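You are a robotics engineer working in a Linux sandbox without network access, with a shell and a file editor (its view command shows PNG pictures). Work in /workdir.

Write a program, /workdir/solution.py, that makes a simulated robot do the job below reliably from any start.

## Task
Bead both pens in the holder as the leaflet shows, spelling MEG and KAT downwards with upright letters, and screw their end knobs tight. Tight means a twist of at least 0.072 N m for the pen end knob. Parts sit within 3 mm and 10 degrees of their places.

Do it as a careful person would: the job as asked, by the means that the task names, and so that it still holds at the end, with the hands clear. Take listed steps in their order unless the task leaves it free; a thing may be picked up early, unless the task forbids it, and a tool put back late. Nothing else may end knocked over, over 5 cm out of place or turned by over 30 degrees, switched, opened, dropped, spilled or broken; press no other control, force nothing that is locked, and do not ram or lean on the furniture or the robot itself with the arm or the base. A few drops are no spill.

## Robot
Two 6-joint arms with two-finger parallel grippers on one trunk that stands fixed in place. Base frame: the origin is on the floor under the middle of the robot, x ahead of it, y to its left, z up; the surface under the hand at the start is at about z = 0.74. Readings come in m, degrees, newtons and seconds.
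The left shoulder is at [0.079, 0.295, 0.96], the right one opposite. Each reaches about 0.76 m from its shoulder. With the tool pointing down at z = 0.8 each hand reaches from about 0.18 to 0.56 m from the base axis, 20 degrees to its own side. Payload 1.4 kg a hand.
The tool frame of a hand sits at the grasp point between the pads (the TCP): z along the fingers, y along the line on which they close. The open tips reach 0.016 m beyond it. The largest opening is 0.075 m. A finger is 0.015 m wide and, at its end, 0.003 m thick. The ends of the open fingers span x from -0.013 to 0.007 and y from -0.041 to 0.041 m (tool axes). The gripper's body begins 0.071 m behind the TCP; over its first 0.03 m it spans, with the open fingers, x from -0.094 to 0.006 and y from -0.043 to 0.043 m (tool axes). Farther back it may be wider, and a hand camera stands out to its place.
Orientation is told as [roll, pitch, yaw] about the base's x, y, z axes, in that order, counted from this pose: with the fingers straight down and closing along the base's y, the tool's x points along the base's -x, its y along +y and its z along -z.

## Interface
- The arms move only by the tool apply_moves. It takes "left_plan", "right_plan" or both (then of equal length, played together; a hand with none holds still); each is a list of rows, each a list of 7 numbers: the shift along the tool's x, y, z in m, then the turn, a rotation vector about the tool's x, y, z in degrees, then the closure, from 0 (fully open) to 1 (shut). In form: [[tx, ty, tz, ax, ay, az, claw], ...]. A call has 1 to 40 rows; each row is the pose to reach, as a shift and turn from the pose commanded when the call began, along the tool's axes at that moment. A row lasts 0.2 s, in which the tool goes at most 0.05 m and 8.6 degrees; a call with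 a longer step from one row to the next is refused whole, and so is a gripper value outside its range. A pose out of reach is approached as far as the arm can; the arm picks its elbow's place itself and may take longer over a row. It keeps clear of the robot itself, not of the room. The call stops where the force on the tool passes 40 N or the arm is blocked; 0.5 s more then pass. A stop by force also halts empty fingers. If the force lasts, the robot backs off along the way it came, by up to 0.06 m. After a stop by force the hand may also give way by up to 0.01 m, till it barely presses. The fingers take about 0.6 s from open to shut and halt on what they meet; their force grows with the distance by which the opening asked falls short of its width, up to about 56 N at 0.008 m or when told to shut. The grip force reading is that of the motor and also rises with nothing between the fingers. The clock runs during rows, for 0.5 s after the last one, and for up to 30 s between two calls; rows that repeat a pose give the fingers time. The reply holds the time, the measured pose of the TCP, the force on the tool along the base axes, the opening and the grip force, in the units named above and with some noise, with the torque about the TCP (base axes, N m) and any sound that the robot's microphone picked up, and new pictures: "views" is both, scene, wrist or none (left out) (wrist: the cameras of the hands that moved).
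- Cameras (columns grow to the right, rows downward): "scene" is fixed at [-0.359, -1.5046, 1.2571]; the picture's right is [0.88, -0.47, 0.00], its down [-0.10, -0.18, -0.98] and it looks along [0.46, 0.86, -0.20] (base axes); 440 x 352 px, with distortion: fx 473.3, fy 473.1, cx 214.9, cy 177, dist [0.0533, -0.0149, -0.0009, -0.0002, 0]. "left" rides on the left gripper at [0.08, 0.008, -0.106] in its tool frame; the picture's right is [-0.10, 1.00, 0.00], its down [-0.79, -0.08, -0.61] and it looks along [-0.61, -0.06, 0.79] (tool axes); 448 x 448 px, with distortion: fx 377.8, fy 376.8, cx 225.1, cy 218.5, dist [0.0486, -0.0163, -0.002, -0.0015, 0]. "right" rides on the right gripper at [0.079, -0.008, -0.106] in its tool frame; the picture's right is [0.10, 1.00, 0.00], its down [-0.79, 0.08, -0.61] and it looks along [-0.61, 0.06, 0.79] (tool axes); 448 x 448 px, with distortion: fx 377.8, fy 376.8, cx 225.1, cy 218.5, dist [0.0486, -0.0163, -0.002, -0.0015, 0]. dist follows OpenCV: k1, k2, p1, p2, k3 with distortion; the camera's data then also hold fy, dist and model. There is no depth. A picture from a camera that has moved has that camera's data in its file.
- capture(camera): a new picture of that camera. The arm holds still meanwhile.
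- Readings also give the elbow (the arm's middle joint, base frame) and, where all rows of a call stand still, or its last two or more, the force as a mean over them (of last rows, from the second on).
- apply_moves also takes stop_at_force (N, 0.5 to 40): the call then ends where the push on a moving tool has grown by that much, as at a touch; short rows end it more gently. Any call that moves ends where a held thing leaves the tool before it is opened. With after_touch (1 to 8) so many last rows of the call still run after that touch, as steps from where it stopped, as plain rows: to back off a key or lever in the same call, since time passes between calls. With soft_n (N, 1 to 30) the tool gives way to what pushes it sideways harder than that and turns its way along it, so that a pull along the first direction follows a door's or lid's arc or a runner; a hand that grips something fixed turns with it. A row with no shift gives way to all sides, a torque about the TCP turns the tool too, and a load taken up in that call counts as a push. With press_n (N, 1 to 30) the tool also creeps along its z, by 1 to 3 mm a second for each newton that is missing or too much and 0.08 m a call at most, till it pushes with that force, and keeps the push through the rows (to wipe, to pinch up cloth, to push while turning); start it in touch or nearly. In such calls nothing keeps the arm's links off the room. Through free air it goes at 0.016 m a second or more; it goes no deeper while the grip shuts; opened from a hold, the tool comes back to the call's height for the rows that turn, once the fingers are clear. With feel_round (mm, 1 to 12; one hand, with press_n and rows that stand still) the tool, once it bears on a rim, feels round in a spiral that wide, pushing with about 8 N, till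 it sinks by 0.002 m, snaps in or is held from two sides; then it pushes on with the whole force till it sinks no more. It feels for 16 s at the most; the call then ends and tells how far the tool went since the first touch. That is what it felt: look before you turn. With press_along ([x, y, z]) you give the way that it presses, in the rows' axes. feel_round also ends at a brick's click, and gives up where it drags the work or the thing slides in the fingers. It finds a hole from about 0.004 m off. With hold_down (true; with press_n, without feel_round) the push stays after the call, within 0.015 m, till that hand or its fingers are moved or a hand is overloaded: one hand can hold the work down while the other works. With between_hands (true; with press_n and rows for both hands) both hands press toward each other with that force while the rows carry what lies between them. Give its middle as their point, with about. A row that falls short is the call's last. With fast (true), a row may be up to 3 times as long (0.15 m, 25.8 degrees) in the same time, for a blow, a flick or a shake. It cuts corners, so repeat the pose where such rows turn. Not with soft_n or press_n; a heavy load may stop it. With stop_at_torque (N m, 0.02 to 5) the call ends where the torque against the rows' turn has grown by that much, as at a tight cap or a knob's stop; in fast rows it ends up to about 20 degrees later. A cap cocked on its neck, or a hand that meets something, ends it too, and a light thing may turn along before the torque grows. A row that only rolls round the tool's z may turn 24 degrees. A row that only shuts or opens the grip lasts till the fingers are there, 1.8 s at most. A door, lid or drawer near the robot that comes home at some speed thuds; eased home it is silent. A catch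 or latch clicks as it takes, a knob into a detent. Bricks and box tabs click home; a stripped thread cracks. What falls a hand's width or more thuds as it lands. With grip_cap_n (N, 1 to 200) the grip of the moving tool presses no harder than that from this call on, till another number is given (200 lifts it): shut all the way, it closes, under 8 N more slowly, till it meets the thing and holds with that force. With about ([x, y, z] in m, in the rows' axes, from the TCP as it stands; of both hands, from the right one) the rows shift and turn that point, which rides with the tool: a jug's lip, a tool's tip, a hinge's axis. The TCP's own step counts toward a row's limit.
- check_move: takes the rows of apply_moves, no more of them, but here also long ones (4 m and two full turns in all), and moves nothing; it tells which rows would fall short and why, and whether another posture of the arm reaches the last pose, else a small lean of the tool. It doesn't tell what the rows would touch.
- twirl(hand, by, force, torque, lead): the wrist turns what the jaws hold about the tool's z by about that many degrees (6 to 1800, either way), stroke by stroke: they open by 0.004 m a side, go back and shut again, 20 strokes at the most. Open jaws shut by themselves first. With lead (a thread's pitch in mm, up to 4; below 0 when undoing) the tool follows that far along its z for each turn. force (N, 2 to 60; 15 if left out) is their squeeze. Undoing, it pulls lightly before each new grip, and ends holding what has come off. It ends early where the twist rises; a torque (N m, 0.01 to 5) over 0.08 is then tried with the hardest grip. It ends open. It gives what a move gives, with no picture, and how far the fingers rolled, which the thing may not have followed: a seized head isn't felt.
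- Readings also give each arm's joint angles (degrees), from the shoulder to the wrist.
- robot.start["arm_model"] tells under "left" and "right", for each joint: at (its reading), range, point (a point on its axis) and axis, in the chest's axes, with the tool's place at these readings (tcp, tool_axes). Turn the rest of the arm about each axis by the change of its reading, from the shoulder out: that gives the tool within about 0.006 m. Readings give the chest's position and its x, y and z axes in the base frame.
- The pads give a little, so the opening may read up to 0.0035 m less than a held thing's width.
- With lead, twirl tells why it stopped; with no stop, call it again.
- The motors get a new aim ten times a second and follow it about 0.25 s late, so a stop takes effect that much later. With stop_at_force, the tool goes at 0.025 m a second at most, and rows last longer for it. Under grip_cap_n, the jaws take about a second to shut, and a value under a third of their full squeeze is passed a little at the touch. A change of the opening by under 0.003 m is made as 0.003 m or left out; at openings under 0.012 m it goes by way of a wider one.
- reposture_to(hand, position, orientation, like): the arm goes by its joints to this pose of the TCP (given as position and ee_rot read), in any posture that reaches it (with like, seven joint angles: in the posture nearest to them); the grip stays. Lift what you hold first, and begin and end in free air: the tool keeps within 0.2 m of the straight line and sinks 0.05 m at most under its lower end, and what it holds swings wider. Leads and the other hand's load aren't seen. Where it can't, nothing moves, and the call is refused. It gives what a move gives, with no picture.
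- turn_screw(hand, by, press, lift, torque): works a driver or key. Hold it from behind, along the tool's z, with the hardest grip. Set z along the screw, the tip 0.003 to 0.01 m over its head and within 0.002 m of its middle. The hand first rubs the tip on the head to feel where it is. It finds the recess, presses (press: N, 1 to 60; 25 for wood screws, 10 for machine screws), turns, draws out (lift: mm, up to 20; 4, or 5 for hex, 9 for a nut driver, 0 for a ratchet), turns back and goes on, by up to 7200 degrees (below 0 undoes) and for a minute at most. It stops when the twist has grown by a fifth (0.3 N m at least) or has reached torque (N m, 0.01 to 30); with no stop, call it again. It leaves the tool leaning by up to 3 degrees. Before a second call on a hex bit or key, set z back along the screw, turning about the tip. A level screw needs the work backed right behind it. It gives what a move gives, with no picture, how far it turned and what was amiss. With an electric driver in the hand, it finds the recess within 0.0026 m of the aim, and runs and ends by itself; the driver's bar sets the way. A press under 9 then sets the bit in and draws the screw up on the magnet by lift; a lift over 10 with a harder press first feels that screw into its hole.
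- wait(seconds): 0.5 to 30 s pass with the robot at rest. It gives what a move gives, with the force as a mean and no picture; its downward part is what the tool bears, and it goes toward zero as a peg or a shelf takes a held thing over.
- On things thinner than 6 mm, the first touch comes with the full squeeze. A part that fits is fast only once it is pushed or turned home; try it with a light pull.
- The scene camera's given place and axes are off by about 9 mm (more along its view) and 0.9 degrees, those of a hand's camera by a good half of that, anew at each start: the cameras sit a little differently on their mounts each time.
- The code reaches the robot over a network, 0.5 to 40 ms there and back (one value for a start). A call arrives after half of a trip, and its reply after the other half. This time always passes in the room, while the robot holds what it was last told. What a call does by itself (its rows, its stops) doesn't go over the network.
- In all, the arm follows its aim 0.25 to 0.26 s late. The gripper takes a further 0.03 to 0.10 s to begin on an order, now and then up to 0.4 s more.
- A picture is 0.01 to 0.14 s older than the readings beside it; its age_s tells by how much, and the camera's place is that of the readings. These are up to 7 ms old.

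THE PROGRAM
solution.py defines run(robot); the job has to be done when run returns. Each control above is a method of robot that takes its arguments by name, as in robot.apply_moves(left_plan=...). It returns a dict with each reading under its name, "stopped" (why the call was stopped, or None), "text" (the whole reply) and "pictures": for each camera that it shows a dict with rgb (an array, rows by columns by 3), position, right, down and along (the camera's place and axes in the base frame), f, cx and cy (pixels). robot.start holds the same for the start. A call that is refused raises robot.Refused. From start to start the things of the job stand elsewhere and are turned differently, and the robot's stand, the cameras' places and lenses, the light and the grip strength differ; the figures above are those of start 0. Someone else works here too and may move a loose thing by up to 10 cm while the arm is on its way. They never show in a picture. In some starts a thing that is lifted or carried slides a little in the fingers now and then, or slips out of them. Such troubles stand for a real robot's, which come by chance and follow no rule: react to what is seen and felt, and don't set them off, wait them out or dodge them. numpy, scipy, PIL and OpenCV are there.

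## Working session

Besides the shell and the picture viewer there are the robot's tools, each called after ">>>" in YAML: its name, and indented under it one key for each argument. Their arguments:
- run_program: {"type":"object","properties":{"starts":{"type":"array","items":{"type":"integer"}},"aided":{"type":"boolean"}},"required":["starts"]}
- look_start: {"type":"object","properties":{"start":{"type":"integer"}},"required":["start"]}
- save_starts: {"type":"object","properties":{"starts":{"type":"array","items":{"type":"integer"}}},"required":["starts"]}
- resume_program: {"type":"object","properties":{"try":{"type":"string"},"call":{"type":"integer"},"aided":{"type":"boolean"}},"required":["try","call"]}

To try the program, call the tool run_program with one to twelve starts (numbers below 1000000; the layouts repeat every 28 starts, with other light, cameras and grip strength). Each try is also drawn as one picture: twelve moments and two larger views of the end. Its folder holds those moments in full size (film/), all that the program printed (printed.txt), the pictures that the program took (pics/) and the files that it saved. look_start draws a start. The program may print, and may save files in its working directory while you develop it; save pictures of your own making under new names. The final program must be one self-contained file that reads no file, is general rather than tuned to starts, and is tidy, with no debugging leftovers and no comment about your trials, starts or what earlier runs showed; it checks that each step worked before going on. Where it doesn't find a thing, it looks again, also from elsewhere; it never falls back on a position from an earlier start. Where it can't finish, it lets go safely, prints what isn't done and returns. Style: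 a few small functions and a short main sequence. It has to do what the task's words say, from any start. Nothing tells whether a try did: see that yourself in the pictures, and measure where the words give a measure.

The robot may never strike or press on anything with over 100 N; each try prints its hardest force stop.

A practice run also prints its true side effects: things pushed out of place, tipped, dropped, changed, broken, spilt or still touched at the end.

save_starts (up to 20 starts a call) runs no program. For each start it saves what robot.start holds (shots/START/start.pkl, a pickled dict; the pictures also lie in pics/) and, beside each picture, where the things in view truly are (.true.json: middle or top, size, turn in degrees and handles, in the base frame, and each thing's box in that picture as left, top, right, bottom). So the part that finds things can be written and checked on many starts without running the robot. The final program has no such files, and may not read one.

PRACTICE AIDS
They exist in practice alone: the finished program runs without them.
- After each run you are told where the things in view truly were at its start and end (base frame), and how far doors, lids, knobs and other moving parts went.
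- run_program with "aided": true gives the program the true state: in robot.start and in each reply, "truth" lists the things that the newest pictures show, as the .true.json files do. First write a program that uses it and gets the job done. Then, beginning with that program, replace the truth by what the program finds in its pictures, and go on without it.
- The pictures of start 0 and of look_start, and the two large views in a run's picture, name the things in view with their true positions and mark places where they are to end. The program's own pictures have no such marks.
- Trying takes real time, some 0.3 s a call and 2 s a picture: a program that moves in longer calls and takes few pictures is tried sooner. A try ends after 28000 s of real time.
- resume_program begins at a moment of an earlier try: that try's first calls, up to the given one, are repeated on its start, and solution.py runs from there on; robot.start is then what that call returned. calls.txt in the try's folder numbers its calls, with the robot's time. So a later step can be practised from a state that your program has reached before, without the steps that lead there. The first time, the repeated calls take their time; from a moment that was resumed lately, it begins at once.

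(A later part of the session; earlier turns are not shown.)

```bash
cd /workdir; cat parts/25_arm.py; cat parts/75_thread.py; cat tools/dev.py; cat tools/exp33.py; cat tools/t120.py
```

```text
OPENING = 75 * MM
ROW_SHIFT, ROW_TURN, ROW_BEND = 36 * MM, 7 * DEG, 6 * DEG


class Arm:
    """One arm: its last readings, its calibration and its moves, all in true poses."""

    def __init__(self, robot, name, screens):
        self.robot, self.name, self.reading = robot, name, robot.start
        self.side = 1 if name == "left" else -1
        self.base = np.array(robot.start["chest position"]) + [0.06, 0.3 * self.side, 0]
        self.offsets, self.sag, self.stand = np.zeros(6), np.zeros(6), np.eye(4)
        camera = robot.start["pictures"][name]
        axes = Rotation.from_matrix(np.c_[camera["right"], camera["down"], camera["along"]]).as_matrix()
        self.mount = inverse(self.told) @ pose(camera["position"], axes)
        self.claw, self.held, self.balance, self.screens, self.barred = 0.0, None, np.ones(3), screens, []

    def read(self, what):
        return self.reading[f"{self.name}_{what}"]

    @property
    def motors(self):
        angles = np.delete(self.read("joint angles"), 2) - [0, 0, 90, 90, 90, 0]
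        return angles * [-self.side, 1, 1, 1, self.side, self.side] * DEG

    @property
    def told(self):
        """The tool's pose as the motors tell it."""
        axes = Rotation.from_euler("xyz", self.read("ee_rot"), degrees=True).as_matrix()
        return pose(self.read("position"), axes @ DOWN)

    @property
    def tool(self):
        return self.correction(self.motors) @ self.told

    def bend(self, joints):
        """How far the joints truly lie from their readings: offsets, and sag under the hand's weight."""
        frames = links(self.base, joints)
        levers = [np.cross(frame[..., :3, :3] @ axis, frames[-1][..., :3, 3] - frame[..., :3, 3])[..., 2]
                  for frame, axis in zip(frames, JOINT_AXES)]
        return self.offsets - self.sag * np.stack(levers, -1)

    def correction(self, motors, play=0.0):
        true = self.stand @ links(self.base, motors + self.bend(motors) + play)[-1]
        return true @ inverse(links(self.base, motors)[-1])

    def motors_for(self, tools):
        joints = posture(self.base, inverse(self.stand) @ tools)
        return joints - self.bend(joints)

    def reaches(self, tools, slack=0.0):
        motors = self.motors_for(tools)
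        return ((motors > JOINT_RANGE[0] - slack) & (motors < JOINT_RANGE[1] + slack)).all(-1)

    def play(self, steps, claws=None, **options):
        """Plays rows, given as poses seen from the tool; returns why they were stopped, or None."""
        claws = [self.claw] * len(steps) if claws is None else claws
        rows = np.c_[steps[:, :3, 3], rotation_vector(steps[:, :3, :3]) / DEG, claws]
        try:
            self.reading = self.robot.apply_moves(**{f"{self.name}_plan": rows.tolist()}, **options)
        except self.robot.Refused as refusal:
            raise Trouble(f"a move was refused ({refusal})") from refusal
        self.claw = float(claws[-1])
        return self.reading["stopped"]

    def follow(self, motors, pace=1.0, **options):
        """Goes through postures that lie close together, at a share of the greatest pace and slower at the end."""
        motors = np.r_[np.linspace(self.motors, motors[0], 20), motors]
        tools = links(self.base, motors)[-1]
        steps = inverse(tools[:-1]) @ tools[1:]
        efforts = [np.linalg.norm(steps[:, :3, 3], axis=1) / ROW_SHIFT, np.abs(np.diff(motors[:, :3], axis=0)).max(1) / ROW_BEND,
                   np.linalg.norm(rotation_vector(steps[:, :3, :3]), axis=1) / ROW_TURN]
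        total = np.r_[0, np.cumsum(np.max(efforts, 0))] / pace
        rows_left = np.arange(int(total[-1]) + 3)[::-1]
        stops = total[-1] - rows_left ** 2 / (rows_left + 2 * pace)
        picks = np.searchsorted(total, stops[stops >= 0] - 1e-9)
        for part in np.array_split(picks, len(picks) // 40 + 1):
            stopped = self.play(inverse(self.told) @ tools[part], **options)
            if stopped:
                return stopped

    def glide(self, tool, **options):
        """Goes to a pose by the joints."""
        return self.follow(np.linspace(self.motors, self.motors_for(tool), 200), **options)

    def line(self, tool, pace=0.25, **options):
        """Goes straight to a pose."""
        return self.follow(self.motors_for(between(self.tool, tool, 200)), pace, **options)

    def settle(self, tool, within=0.6 * MM, tries=8):
        """Goes straight to a pose, and nudges the tool while the soft joints leave it off; its height counts half."""
        self.line(tool)
        for _ in range(tries):
            change = difference(self.tool, tool)
            if np.linalg.norm(change[:3] * [1, 1, 0.5]) < within:
                break
            self.line(shifted(self.tool, 0.6 * change))

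    def open_to(self, width, rows=1, **options):
        return self.play(np.tile(np.eye(4), (rows, 1, 1)), [1 - width / OPENING] * rows, **options)

    def feel(self, what):
        """A fresh reading, with the arm at rest."""
        self.play(np.eye(4)[None])
        return self.read(what)

    def look(self):
        self.play(np.eye(4)[None], views="wrist")
        return Shot(self, self.reading["pictures"][self.name])


# ---------------------------------------------------------------- threading

# Cubes go on turned a little to the left, as tightening the knob turns them to the right by about as much.
HEAD_START = 7 * DEG


def held_from_side(shot, arm):
    """The piece that an arm holds, where a shot of the other hand shows it behind the nearer finger."""
    fingers, sight = both_fingers(FINGER, arm.read("grip_width")), arm.tool[:3, 3] - shot.eye
    sideways, tips = unit(np.cross(sight, Z)), copy(shot)
    around = 1 - shot.without([ring(45 * MM) @ np.r_[across(sight), [Z]]], pose(arm.tool[:3, 3]))
    tips.clear = shot.clear * around * cv2.dilate(shot.without(fingers, arm.tool), np.ones((3, 3), np.uint8))
    tool = spot([tips], fingers, arm.tool, 4 * MM * np.array([sideways, Z]), 0)
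    note('  fingers', ((tool - arm.tool)[:3, 3] / MM).round(1))
    nearer = fingers[int(sight @ tool[:3, 1] > 0)::2]
    shot.clear = shot.clear * cv2.erode(shot.without(nearer, tool), np.ones((3, 3), np.uint8))
    near, far = (arm.held.carried(tool).spotted([shot], np.array([doubt * sideways, Z]) * MM) for doubt in (0.6, 3))
    return far if far.clarity > max(near.clarity - 0.03, 0.52) else near


def way_to_tip(bench, arm, pen):
    """The way from the held piece's mouth to the pen's tip: sideways in the pictures of both hands, and down in the other's."""
    shots = check_hold(arm), bench.other(arm).look()
    held = arm.held.carried(arm.tool)
    rows, values = [], []
    for shot, piece in zip(shots, (held, held_from_side(shots[1], arm))):
        sideways = unit(np.cross(pen.tip - shot.eye, Z))
        rod = pen.spotted([shot], np.array([4 * MM * sideways, 2.2 * MM * Z]), (DEG, DEG, 0))
        rows += [sideways] if shot.arm is arm else list(across(rod.tip - shot.eye))
        values += [row @ (rod.tip - piece.mouth) for row in rows[len(values):]]
        note(' ', shot.arm.name, 'rod', ((rod.tip - pen.tip) / MM).round(1), round(rod.clarity, 2), 'piece', ((piece.place - held.place) / MM).round(1), round(piece.clarity, 2))
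    way = np.linalg.solve(rows, values)
    note(' way', (way / MM).round(1), 'misfit', 0, 'true', true_way(held, pen))
    checkpoint((shots, held, pen), 'sighted')
    return way


def line_up(bench, arm, pen, aside, gap=4.5 * MM):
    """Brings the held piece upright and square just over a pen's tip, with the other hand watching from an angle aside.

    Returns the tool pose at which the piece's mouth meets the tip.
    """
    heading = bench.heading + HEAD_START * (arm.held.shape is CUBE)
    travel(bench, arm, holding_up(arm, pen.tip + 12 * MM * Z, heading), but=pen)
    watcher = bench.other(arm)
    watcher.claw = 1 - GAPE / OPENING
    travel(bench, watcher, viewpoints(bench, watcher, pen.tip - 25 * MM * Z, FAR, 50 * DEG, bench.heading + arm.side * aside)[0])
    for _ in range(5):
        way = way_to_tip(bench, arm, pen)
        if not fits(bench, arm, arm.held, arm.held.pose[:3, :3], bench.sockets[pen.name], slack=10 * DEG).all():
            raise Trouble(f"the {arm.held.name} piece has turned in the fingers")
        on_tip = holding_up(arm, arm.held.carried(arm.tool).mouth + way, heading)
        if np.linalg.norm((way + gap * Z) * [1, 1, 0.3]) < 0.8 * MM:
            break
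        arm.settle(raised(on_tip, gap), within=0.5 * MM)
    return on_tip


def enter(bench, arm, pen, on_tip):
    """Lowers the held piece over a pen's tip; returns whether the tip is then in its hole."""
    is_knob = arm.held.shape is KNOB
    left = lower(arm, raised(on_tip, -4 * MM if is_knob else -BEAD))
    way = way_to_tip(bench, arm, pen)
    astray = np.linalg.norm(way[:2])
    return way[2] > 0 and astray < 3.2 * MM if is_knob else left < 6 * MM and astray < 7 * MM


def thread(bench, pen, name):
    """Fetches a bead and lowers it down a pen's rod, or fetches a knob and sets it on the tip."""
    arm = fetch(bench, name, bench.sockets[pen.name])
    for aside in (50 * DEG, 38 * DEG, 60 * DEG):
        on_tip = line_up(bench, arm, pen, aside)
        if enter(bench, arm, pen, on_tip):
            park(bench, bench.other(arm))
            if name != "knob":
                lower(arm, raised(on_tip, pen.seat - PEN_LENGTH))
            return release(arm, 15 * MM * Z - 30 * MM * bench.holder[:3, 0])
        note('MISSED')
        arm.line(raised(on_tip, 12 * MM))
    raise Trouble(f"the {name} piece does not go onto the {pen.name} pen")


def is_threaded(bench, pen, name):
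    """Whether the next place on a pen shows a piece rather than the bare rod."""
    shots = inspect(bench, pen.point(pen.seat))
    seen = pen.spotted(shots, np.diag([2, 2, 1.5]) * MM, (DEG, DEG, 0))
    piece = seen.seated(name, len(pen.beads)).spotted(shots, np.diag([0.5, 0.5, 1]) * MM, 5 * DEG * Z)
    rod = lathed((2 * MM, pen.seat + MM), (2 * MM, min(pen.seat + BEAD, PEN_LENGTH)))
    _, bare = fit(shots, [rod], seen.pose, upright(0.3 * MM))
    note('sits', name, ((seen.middle - pen.middle) / MM).round(1), round(seen.clarity, 2), 'piece', round(piece.clarity, 2), 'bare', round(bare, 2), 'true', true_offset(piece))
    checkpoint((shots, pen, name), 'sits')
    return piece.clarity > max(bare, 0.3)


def add_bead(bench, name):
    pen = bench.pens[name]
    bead = NAMES[name][len(pen.beads)]
    persist(bench, lambda: thread(bench, pen, bead), lambda: is_threaded(bench, pen, bead))
    pen.beads.append(bead)




# ================= development wrapper (not part of the final program)
import pickle as _pk, time as _tm, os as _os, traceback as _tb, builtins as _bi
np.set_printoptions(precision=4, suppress=True, linewidth=220)
class _Rec:
    def __init__(s, robot):
        s._r = robot; s.start = robot.start; s.Refused = robot.Refused; s.log = [('start', {}, robot.start)]; s.notes = []; s.file = open('log.tmp', 'wb')
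    def __getattr__(s, name):
        def call(*a, **k):
            r = getattr(s._r, name)(*a, **k)
            q = dict(r); q['pictures'] = {c: dict(p, rgb=cv2.imencode('.png', p['rgb'])[1].tobytes()) for c, p in r.get('pictures', {}).items()}
            _pk.dump((name, k, q), s.file); s.log.append((name, k, q)); s.log[-3:-2] = [e if e[0] == 'start' else None for e in s.log[-3:-2]]
            return r
        return call
_REC = None
def note(*a):
    _REC.notes.append(f'[{len(_REC.log)-1 + _BASE}] ' + ' '.join(str(x) for x in a)); open('notes.txt', 'a').write(_REC.notes[-1] + '\n')
import sys as _sys, types as _ty
def _register():
    m = _ty.ModuleType('sol'); m.__dict__.update(globals()); _sys.modules['sol'] = m
    for c in list(globals().values()):
        if isinstance(c, type) and c.__module__ == globals().get('__name__', 'builtins') and c.__name__ in ('Arm', 'Shot', 'Box', 'Piece', 'Bench', 'Pen', 'Grasp', 'Trouble'): c.__module__ = 'sol'
class _P(_pk.Pickler):
    def persistent_id(s, o): return 'robot' if isinstance(o, _Rec) else None
class _U(_pk.Unpickler):
    def persistent_load(s, i): return _REC
def checkpoint(obj, tag=''):
    _register(); n = len(_REC.log)-1 + _BASE - (tag == 'survey')
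    _P(open(f'ck_{n:04d}.pkl', 'wb')).dump(obj); note('checkpoint', tag)
def restore(run, n):
    global _BASE
    _register(); _BASE = n; _REC.log[0][1]['base'] = n
    return _U(open(f'/workdir/runs/{run}/ck_{n:04d}.pkl', 'rb')).load()
def true_offset(piece):
    key = piece.name + ' pen' if piece.shape is PEN else 'knob' if piece.name == 'knob' else piece.name + ' '
    place = piece.point(PEN_LENGTH / 2) if piece.shape is PEN else piece.place
    T = [t for n, k, r in _REC.log[-1:] for t in r.get('truth', []) if key in t['name'] and (piece.shape is PEN or not t['name'].endswith('pen'))]
    if not T: return None
    t = min(T, key=lambda t: np.linalg.norm(t['centre'] - place))
    return ((t['centre'] - place) / MM).round(), 'yaw', t['yaw'], round(yaw_of(piece.pose) / DEG), 'tilt', t['tilt'], round(np.arccos(np.clip(piece.pose[2, 2], -1, 1)) / DEG)
def _truths(): return [t for n, k, r in _REC.log[-2:] for t in r.get('truth', [])]
def true_way(held, pen):
    key = 'knob' if held.name == 'knob' else held.name + ' '
    P = [t for t in _truths() if t['name'] == pen.name + ' pen']; B = [t for t in _truths() if key in t['name'] and not t['name'].endswith('pen')]
    if not P or not B: return None
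    b = min(B, key=lambda t: np.linalg.norm(t['centre'] - held.place)); p = P[-1]
    socket = np.array(p['centre'])
    return (np.r_[socket[:2] - b['centre'][:2], p['foot_top_z'][1] - b['foot_top_z'][0]] / MM).round(), 'yaw', b['yaw'], 'tilt', b['tilt'], p['tilt']
def true_things(pen):
    T = {(t['name'], round(t['centre'][2], 2)): t for t in _truths() if np.hypot(*(t['centre'] - pen.place)[:2]) < .02}
    return [(t['name'].split()[0], t['foot_top_z'][0], t['yaw'], t['tilt']) for t in sorted(T.values(), key=lambda t: t['centre'][2])]
def final_report(bench):
    if 'truth' not in _REC.start: return
    park(bench)
    for pen in bench.pens.values():
        arm = bench.left
        travel(bench, arm, viewpoints(bench, arm, pen.point(.12), FAR, 45 * DEG, bench.heading)[0]); arm.look()
        note('RESULT', pen.name, true_things(pen))
def truth(name):
    return [t for n, k, r in _REC.log[-1:] for t in r.get('truth', []) if name in t['name']]
Shot.__getstate__ = lambda s: {k: v for k, v in s.__dict__.items() if k not in ('grey', 'slopes', 'clear')}
_BASE = 0
_run = run
def run(robot):
    global _REC
    _REC = _Rec(robot); t0 = _tm.time()
    try:
        globals().get('experiment', _run)(_REC)
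    except Exception:
        note(_tb.format_exc()); _bi.print(_tb.format_exc()[-500:])
    finally:
        _REC.file.close(); f = open('log.tmp', 'rb'); _REC.log[1:] = [_pk.load(f) for _ in _REC.log[1:]]; _os.remove('log.tmp')
        for n, k, r in _REC.log:
            for p in r.get('pictures', {}).values():
                if not isinstance(p['rgb'], bytes): p['rgb'] = cv2.imencode('.png', p['rgb'])[1].tobytes()
        _pk.dump(_REC.log, open('log.pkl', 'wb'))
        open('notes.txt', 'w').write('\n'.join(_REC.notes) + '\n')
        _bi.print('real', round(_tm.time() - t0), 's;', __import__('resource').getrusage(0).ru_maxrss // 1024, 'MB; pictures', sum(len(r.get('pictures', {})) for n, k, r in _REC.log))
def true_look(arm, place):
    if 'truth' not in _REC.start: return None
    arm.look()
    return [(t[0][:2], t[1], t[2]) for t in true_things(Piece('x', pose(place)))]


def experiment(robot):
    bench = Bench(robot); prepare(bench)
    note('STEP'); checkpoint((bench, 14), 'step')
    T = [t for n, k, r in [robot.log[0]] for t in r.get('truth', [])]
    near = lambda p, q: np.linalg.norm(p.place[:2] - q) < .04
    name = 'white'
    for q in ((.758, -.046), (.353, -.289), (.36, -.19)):
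        hit = [p for p in bench.pieces if near(p, q) and p.name in PALE]
        if hit:
            bench.pieces = [p for p in bench.pieces if p is hit[0] or p.name not in PALE]; break
    else:
        name = 'purple'
    try:
        arm = fetch(bench, name, bench.sockets['pink' if name == 'white' else 'teal']); note('GOT', arm.name, true_offset(arm.held.carried(arm.tool)))
        set_down(bench, arm)
    except Trouble as t: note('TROUBLE', t)
import sys,re; sys.path.insert(0,'/workdir/tools')
from data import *
use(globals())
for run in sys.argv[1:]:
    run,_,lim=run.partition(':')
    log=rawlog(run);n=0
    for l in open(f'/workdir/runs/{run}/notes.txt'):
        m=re.match(r'\[(\d+)\] twist (\d+) (-?[\d.]+)',l)
        if not m: continue
        n+=1
        if lim and n>int(lim): break
        c=int(m[1]);s='left' if 'left_plan' in log[c][1] else 'right'
        R=[log[i][2] for i in range(c-7,c+1)]
        F=np.mean([r[s+'_force'] for r in R],0);M=np.mean([r[s+'_moment'] for r in R],0)
        ax=Rotation.from_euler('xyz',R[-1][s+'_ee_rot'],degrees=True).as_matrix()@DOWN
        lever=ax@PAD
        if m[2]=='0': F0,M0,p0=F,M,np.array(R[-1][s+'_position']);print(run,s,'free',F.round(1),M.round(2),'J',np.delete(R[-1][s+'_joint angles'],2).round(),'tilt',round(np.arccos(-ax[2,2])/DEG));continue
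        dF,dM=F-F0,M-M0
        print('   dF',dF.round(1),'dM',dM.round(2),'at knob',(dM-np.cross(lever,dF))[2].round(3),'dp',((R[-1][s+'_position']-p0)*1e3).round(1),'grip',R[-1][s+'_grasp_force'])
```

```bash
cd /workdir; ls runs/034* | head -30; cat parts/32_shapes.py
```

```text
runs/034_start142:
calls.txt
ck_0063.pkl
ck_0064.pkl
ck_0070.pkl
ck_0093.pkl
ck_0100.pkl
ck_0120.pkl
ck_0127.pkl
ck_0140.pkl
ck_0149.pkl
ck_0152.pkl
ck_0160.pkl
ck_0167.pkl
ck_0180.pkl
ck_0191.pkl
ck_0202.pkl
ck_0206.pkl
ck_0209.pkl
ck_0217.pkl
ck_0224.pkl
ck_0236.pkl
ck_0246.pkl
ck_0257.pkl
ck_0261.pkl
ck_0269.pkl
ck_0272.pkl
ck_0280.pkl
ck_0287.pkl
ck_0300.pkl
# ---------------------------------------------------------------- shapes, as lists of convex parts

def ring(radius, height=0.0, corners=24):
    angles = np.arange(corners) * 2 * np.pi / corners
    return np.c_[radius * np.cos(angles), radius * np.sin(angles), np.full(corners, height)]


def lathed(*profile, corners=24):
    return np.vstack([ring(radius, height, corners) for radius, height in profile])


def block(length, width, low, high):
    return np.array(list(product((-length / 2, length / 2), (-width / 2, width / 2), (low, high))))


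def in_mm(*parts):
    return [part * MM for part in parts]


HOLES = [ring(2.65, 7), ring(2.65, -7)]
CUBE = in_mm(block(14, 14, -7, 7), block(14, 14, 7, 7), block(14, 14, -7, -7), *HOLES)
ROUND = in_mm(lathed(*[(np.sqrt(8.5 ** 2 - z ** 2), z) for z in np.linspace(-7, 7, 9)]), *HOLES)
KNOB = in_mm(lathed((6.2, -7.7), (7, -6.9), (7, 2.4), (6.4, 4.6), (5.2, 6.4), (3, 7.5), (0, 7.8)),
             ring(6.2, -7.7), ring(2.2, -7.7))
# A pen has its origin at its foot; the blocks have theirs in the middle of their tops.
PEN_LENGTH, COLLAR, BEAD, PEN_FOOT = 155 * MM, 78 * MM, 14 * MM, TABLE + 6 * MM
PEN = in_mm(lathed((0.5, 0), (6.35, 12), (6.35, 76), corners=6), ring(6.25, 78),
            lathed((2, 78), (2, 148)), lathed((2.1, 148), (2.1, 153.7), (1, 155)))
SOCKETS, RACK_HOLES = np.array([40 * Y, -40 * Y]) * MM, np.array([35 * Y, -35 * Y]) * MM
DOT = np.array([-28, 0, -20]) * MM
HOLDER = in_mm(block(50, 150, -46, 0), block(50, 150, 0, 0), *[ring(6.9, corners=6) + socket / MM for socket in SOCKETS])
RACK = in_mm(block(60, 130, -40, 0), block(60, 130, 0, 0))
BOARD = in_mm(block(152, 152, -6, 0), block(152, 152, 0, 0))

FINGER_EDGES = in_mm(np.array([[6.4, 2.5, 13.9], [6.35, 7.4, -13.4]]), np.array([[6.35, 7.4, -13.4], [6.2, 22.6, -49.6]]),
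                     np.array([[6.4, -0.3, 13.9], [-3.2, 0, 14.4], [-15.7, 0, 1.8], [-32.4, 1.2, -16.4], [6.4, 1, -16.6]]))
FINGER = in_mm(np.array([[6.4, 2.5, 13.9], [6.4, -0.3, 13.9], [-3.2, 0, 14.4], [-3.2, 2.5, 14.4], [6.4, 7.4, -13.4],
                         [6.4, 0.8, -13.4], [-29.5, 1, -13.4], [-29.5, 6, -13.4]]),
               np.array([[6.4, 7.4, -13.4], [6.4, 0.8, -13.4], [-29.5, 1, -13.4], [-29.5, 6, -13.4], [6.2, 25, -55],
                         [6.2, 25, -75], [6.2, 3.5, -75], [-72, 3.5, -60], [-72, 20, -60]]))
PALM = in_mm(np.array(list(product((-60, 8), (-48, 48), (-100, -67)))))


def both_fingers(parts, width):
    return [(part + width / 2 * Y) * [1, side, 1] for part in parts for side in (1, -1)]
```

```bash
cd /workdir; python tools/t120.py 034_start162:40 2>&1 | cut -c1-170; grep -n -E "measure|STEP a knob|TROUBLE|sits knob" runs/034_start162/notes.txt | head -40 | cut -c1-170
```

```text
034_start162 left free [ 3.  -1.9  0.2] [0.02 0.02 0.03] J [ 28.  27.  93.  24. 104.  18.] tilt 39
   dF [-0.8  0.   1.4] dM [0.01 0.01 0.14] at knob 0.141 dp [1.1 1.1 1.2] grip 57.8
   dF [-5.   2.6 -0.1] dM [-0.06 -0.12  0.13] at knob 0.123 dp [-0.2  0.9  1.2] grip 57.9
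   dF [-0.7  0.4  0.4] dM [-0.04 -0.04  0.14] at knob 0.136 dp [0.8 0.2 1.9] grip 57.9
034_start162 left free [-0.1 -0.6  0.2] [0.02 0.01 0.04] J [ 37.  36.  79.  28. 104.  18.] tilt 39
   dF [-2.9  2.8 -0.3] dM [ 0.01 -0.02  0.02] at knob 0.014 dp [-0.1  0.7  0.3] grip 58.4
   dF [ 1.1 -0.4  0.7] dM [ 0.08 -0.01  0.02] at knob 0.019 dp [0.5 2.5 0.3] grip 57.9
   dF [-1.   1.8 -2.4] dM [-0.02 -0.05  0.03] at knob 0.027 dp [-0.8  2.   0.6] grip 57.4
   dF [ 2.  -0.5 -0.3] dM [-0.04 -0.03  0.09] at knob 0.091 dp [-0.4  1.7  0.6] grip 58.2
   dF [0.2 1.  0.4] dM [-0.03 -0.03  0.07] at knob 0.062 dp [ 0.3  1.7 -0.2] grip 58.4
   dF [-0.6  2.  -2.1] dM [-0.08 -0.05  0.07] at knob 0.064 dp [-0.1  1.7  0.5] grip 58.1
   dF [-2.4  3.  -0.3] dM [-0.1  -0.1   0.08] at knob 0.07 dp [0.6 1.3 0.8] grip 58.1
   dF [ 2.9 -1.   0.1] dM [-0.01  0.    0.07] at knob 0.076 dp [ 0.2  1.5 -0.4] grip 58.2
   dF [0.3 0.9 0.7] dM [-0.05 -0.09  0.08] at knob 0.078 dp [2.4 1.1 1.6] grip 58.2
   dF [ 2.6 -0.4 -0.4] dM [-0.05 -0.04  0.08] at knob 0.082 dp [-0.6  2.   0.1] grip 58.0
   dF [ 2.8 -1.5 -0.8] dM [-0.02 -0.02  0.08] at knob 0.087 dp [0.4 2.4 0.2] grip 58.2
   dF [ 2.7 -1.4  0.1] dM [-0.03  0.    0.07] at knob 0.075 dp [0.4 2.4 0.4] grip 58.1
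   dF [ 1.9 -0.8  2.4] dM [-0.01  0.04  0.08] at knob 0.081 dp [1.4 1.8 1. ] grip 58.4
   dF [ 1.8 -0.8  0.5] dM [-0.03 -0.01  0.09] at knob 0.096 dp [-0.3  1.7 -0.1] grip 57.7
   dF [ 2.4 -1.   1.2] dM [-0.02 -0.01  0.09] at knob 0.092 dp [0.7 1.5 1.3] grip 57.7
034_start162 left free [ 1.8 -2.2 -0.4] [0.02 0.01 0.02] J [ 36.  36.  79.  29. 104.  17.] tilt 39
034_start162 left free [ 0.9 -1.   0.2] [0.02 0.01 0.03] J [ 36.  34.  82.  27. 104.  17.] tilt 39
   dF [-1.   0.8 -1. ] dM [-0.08 -0.05  0.05] at knob 0.045 dp [ 1.2 -2.2  1.3] grip 58.1
   dF [ 2.3 -1.8  0.8] dM [ 0.01 -0.    0.05] at knob 0.056 dp [ 2.2 -2.5  1.6] grip 57.5
   dF [ 3.5 -2.6 -1.6] dM [-0.03  0.01  0.06] at knob 0.063 dp [ 1.1 -2.8  0.4] grip 57.7
   dF [ 3.2 -2.6  0.1] dM [-0.   -0.01  0.04] at knob 0.044 dp [ 1.4 -2.2  1. ] grip 58.6
   dF [-2.7  2.1 -0.2] dM [-0.07 -0.06  0.06] at knob 0.057 dp [ 1.7 -2.9  2. ] grip 58.1
   dF [ 3.1 -2.2 -0.3] dM [-0.    0.04  0.08] at knob 0.092 dp [ 0.7 -2.3  0.3] grip 58.6
   dF [ 1.9 -1.6  0.1] dM [-0.09 -0.06  0.08] at knob 0.084 dp [ 1.7 -2.7  1.5] grip 58.2
   dF [ 3.2 -2.5 -0.3] dM [-0.05  0.    0.06] at knob 0.071 dp [ 2.  -2.2  1.1] grip 57.9
   dF [ 1.7 -1.6 -1.8] dM [-0.04  0.01  0.06] at knob 0.063 dp [ 1.2 -2.   1.3] grip 57.7
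   dF [ 2.5 -2.2 -0.2] dM [-0.01  0.01  0.05] at knob 0.057 dp [ 1.3 -2.   1.4] grip 57.9
   dF [ 2.9 -2.2 -0.5] dM [-0.02 -0.01  0.07] at knob 0.077 dp [ 1.5 -2.3  0.9] grip 58.3
   dF [ 2.9 -2.6 -0.2] dM [-0.03 -0.    0.06] at knob 0.066 dp [ 1.8 -2.4  1.2] grip 58.6
   dF [ 1.9 -1.9 -0.4] dM [-0.08 -0.06  0.06] at knob 0.064 dp [ 1.7 -2.1  1.2] grip 57.7
   dF [-0.2  0.3 -0.4] dM [-0.07 -0.12  0.06] at knob 0.063 dp [ 0.8 -2.3  0.3] grip 57.7
   dF [-1.3  1.6  0.1] dM [-0.1  -0.06  0.06] at knob 0.058 dp [ 1.1 -2.2  1.3] grip 57.8
034_start162 left free [ 1.1 -1.4  0.2] [ 0.   -0.01  0.03] J [ 35.  36.  80.  28. 103.  17.] tilt 39
   dF [ 2.1 -1.9  0.1] dM [0.02 0.04 0.06] at knob 0.063 dp [-1.3 -2.   0.2] grip 57.9
   dF [ 1.5 -1.3 -0.5] dM [-0.02 -0.    0.05] at knob 0.056 dp [-0.5 -2.   0.4] grip 57.4
606:[683] STEP a knob tight onto the pink pen
647:[731] measure left [ 0.5  3.2 -0.5] 0.45 true None
648:[731] checkpoint measure
688:[927] STEP a knob tight onto the teal pen
778:[1068] measure left [ 1.3 -3.3 -1.1] 0.45 true None
779:[1068] checkpoint measure
870:[1527] TROUBLE the knob on the teal pen does not get tight
872:[1534] measure left [ 6.4  1.3 -0.9] 0.25 true None
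873:[1534] checkpoint measure
887:[1603] TROUBLE the hand was stopped while turning the knob
889:[1610] measure left [ 0.   5.7 -1. ] 0.24 true None
890:[1610] checkpoint measure
981:[2065] TROUBLE the knob on the teal pen does not get tight
984:[2072] measure left [ 4.5  5.5 -1.1] 0.26 true None
985:[2072] checkpoint measure
1062:[2454] TROUBLE the hand was stopped while turning the knob
1064:[2461] measure left [-0.4  5.6 -1.2] 0.24 true None
1065:[2461] checkpoint measure
1156:[2913] TROUBLE the knob on the teal pen does not get tight
1159:[2920] measure left [ 4.2  2.6 -1.2] 0.24 true None
1160:[2920] checkpoint measure
1251:[3386] TROUBLE the knob on the teal pen does not get tight
```

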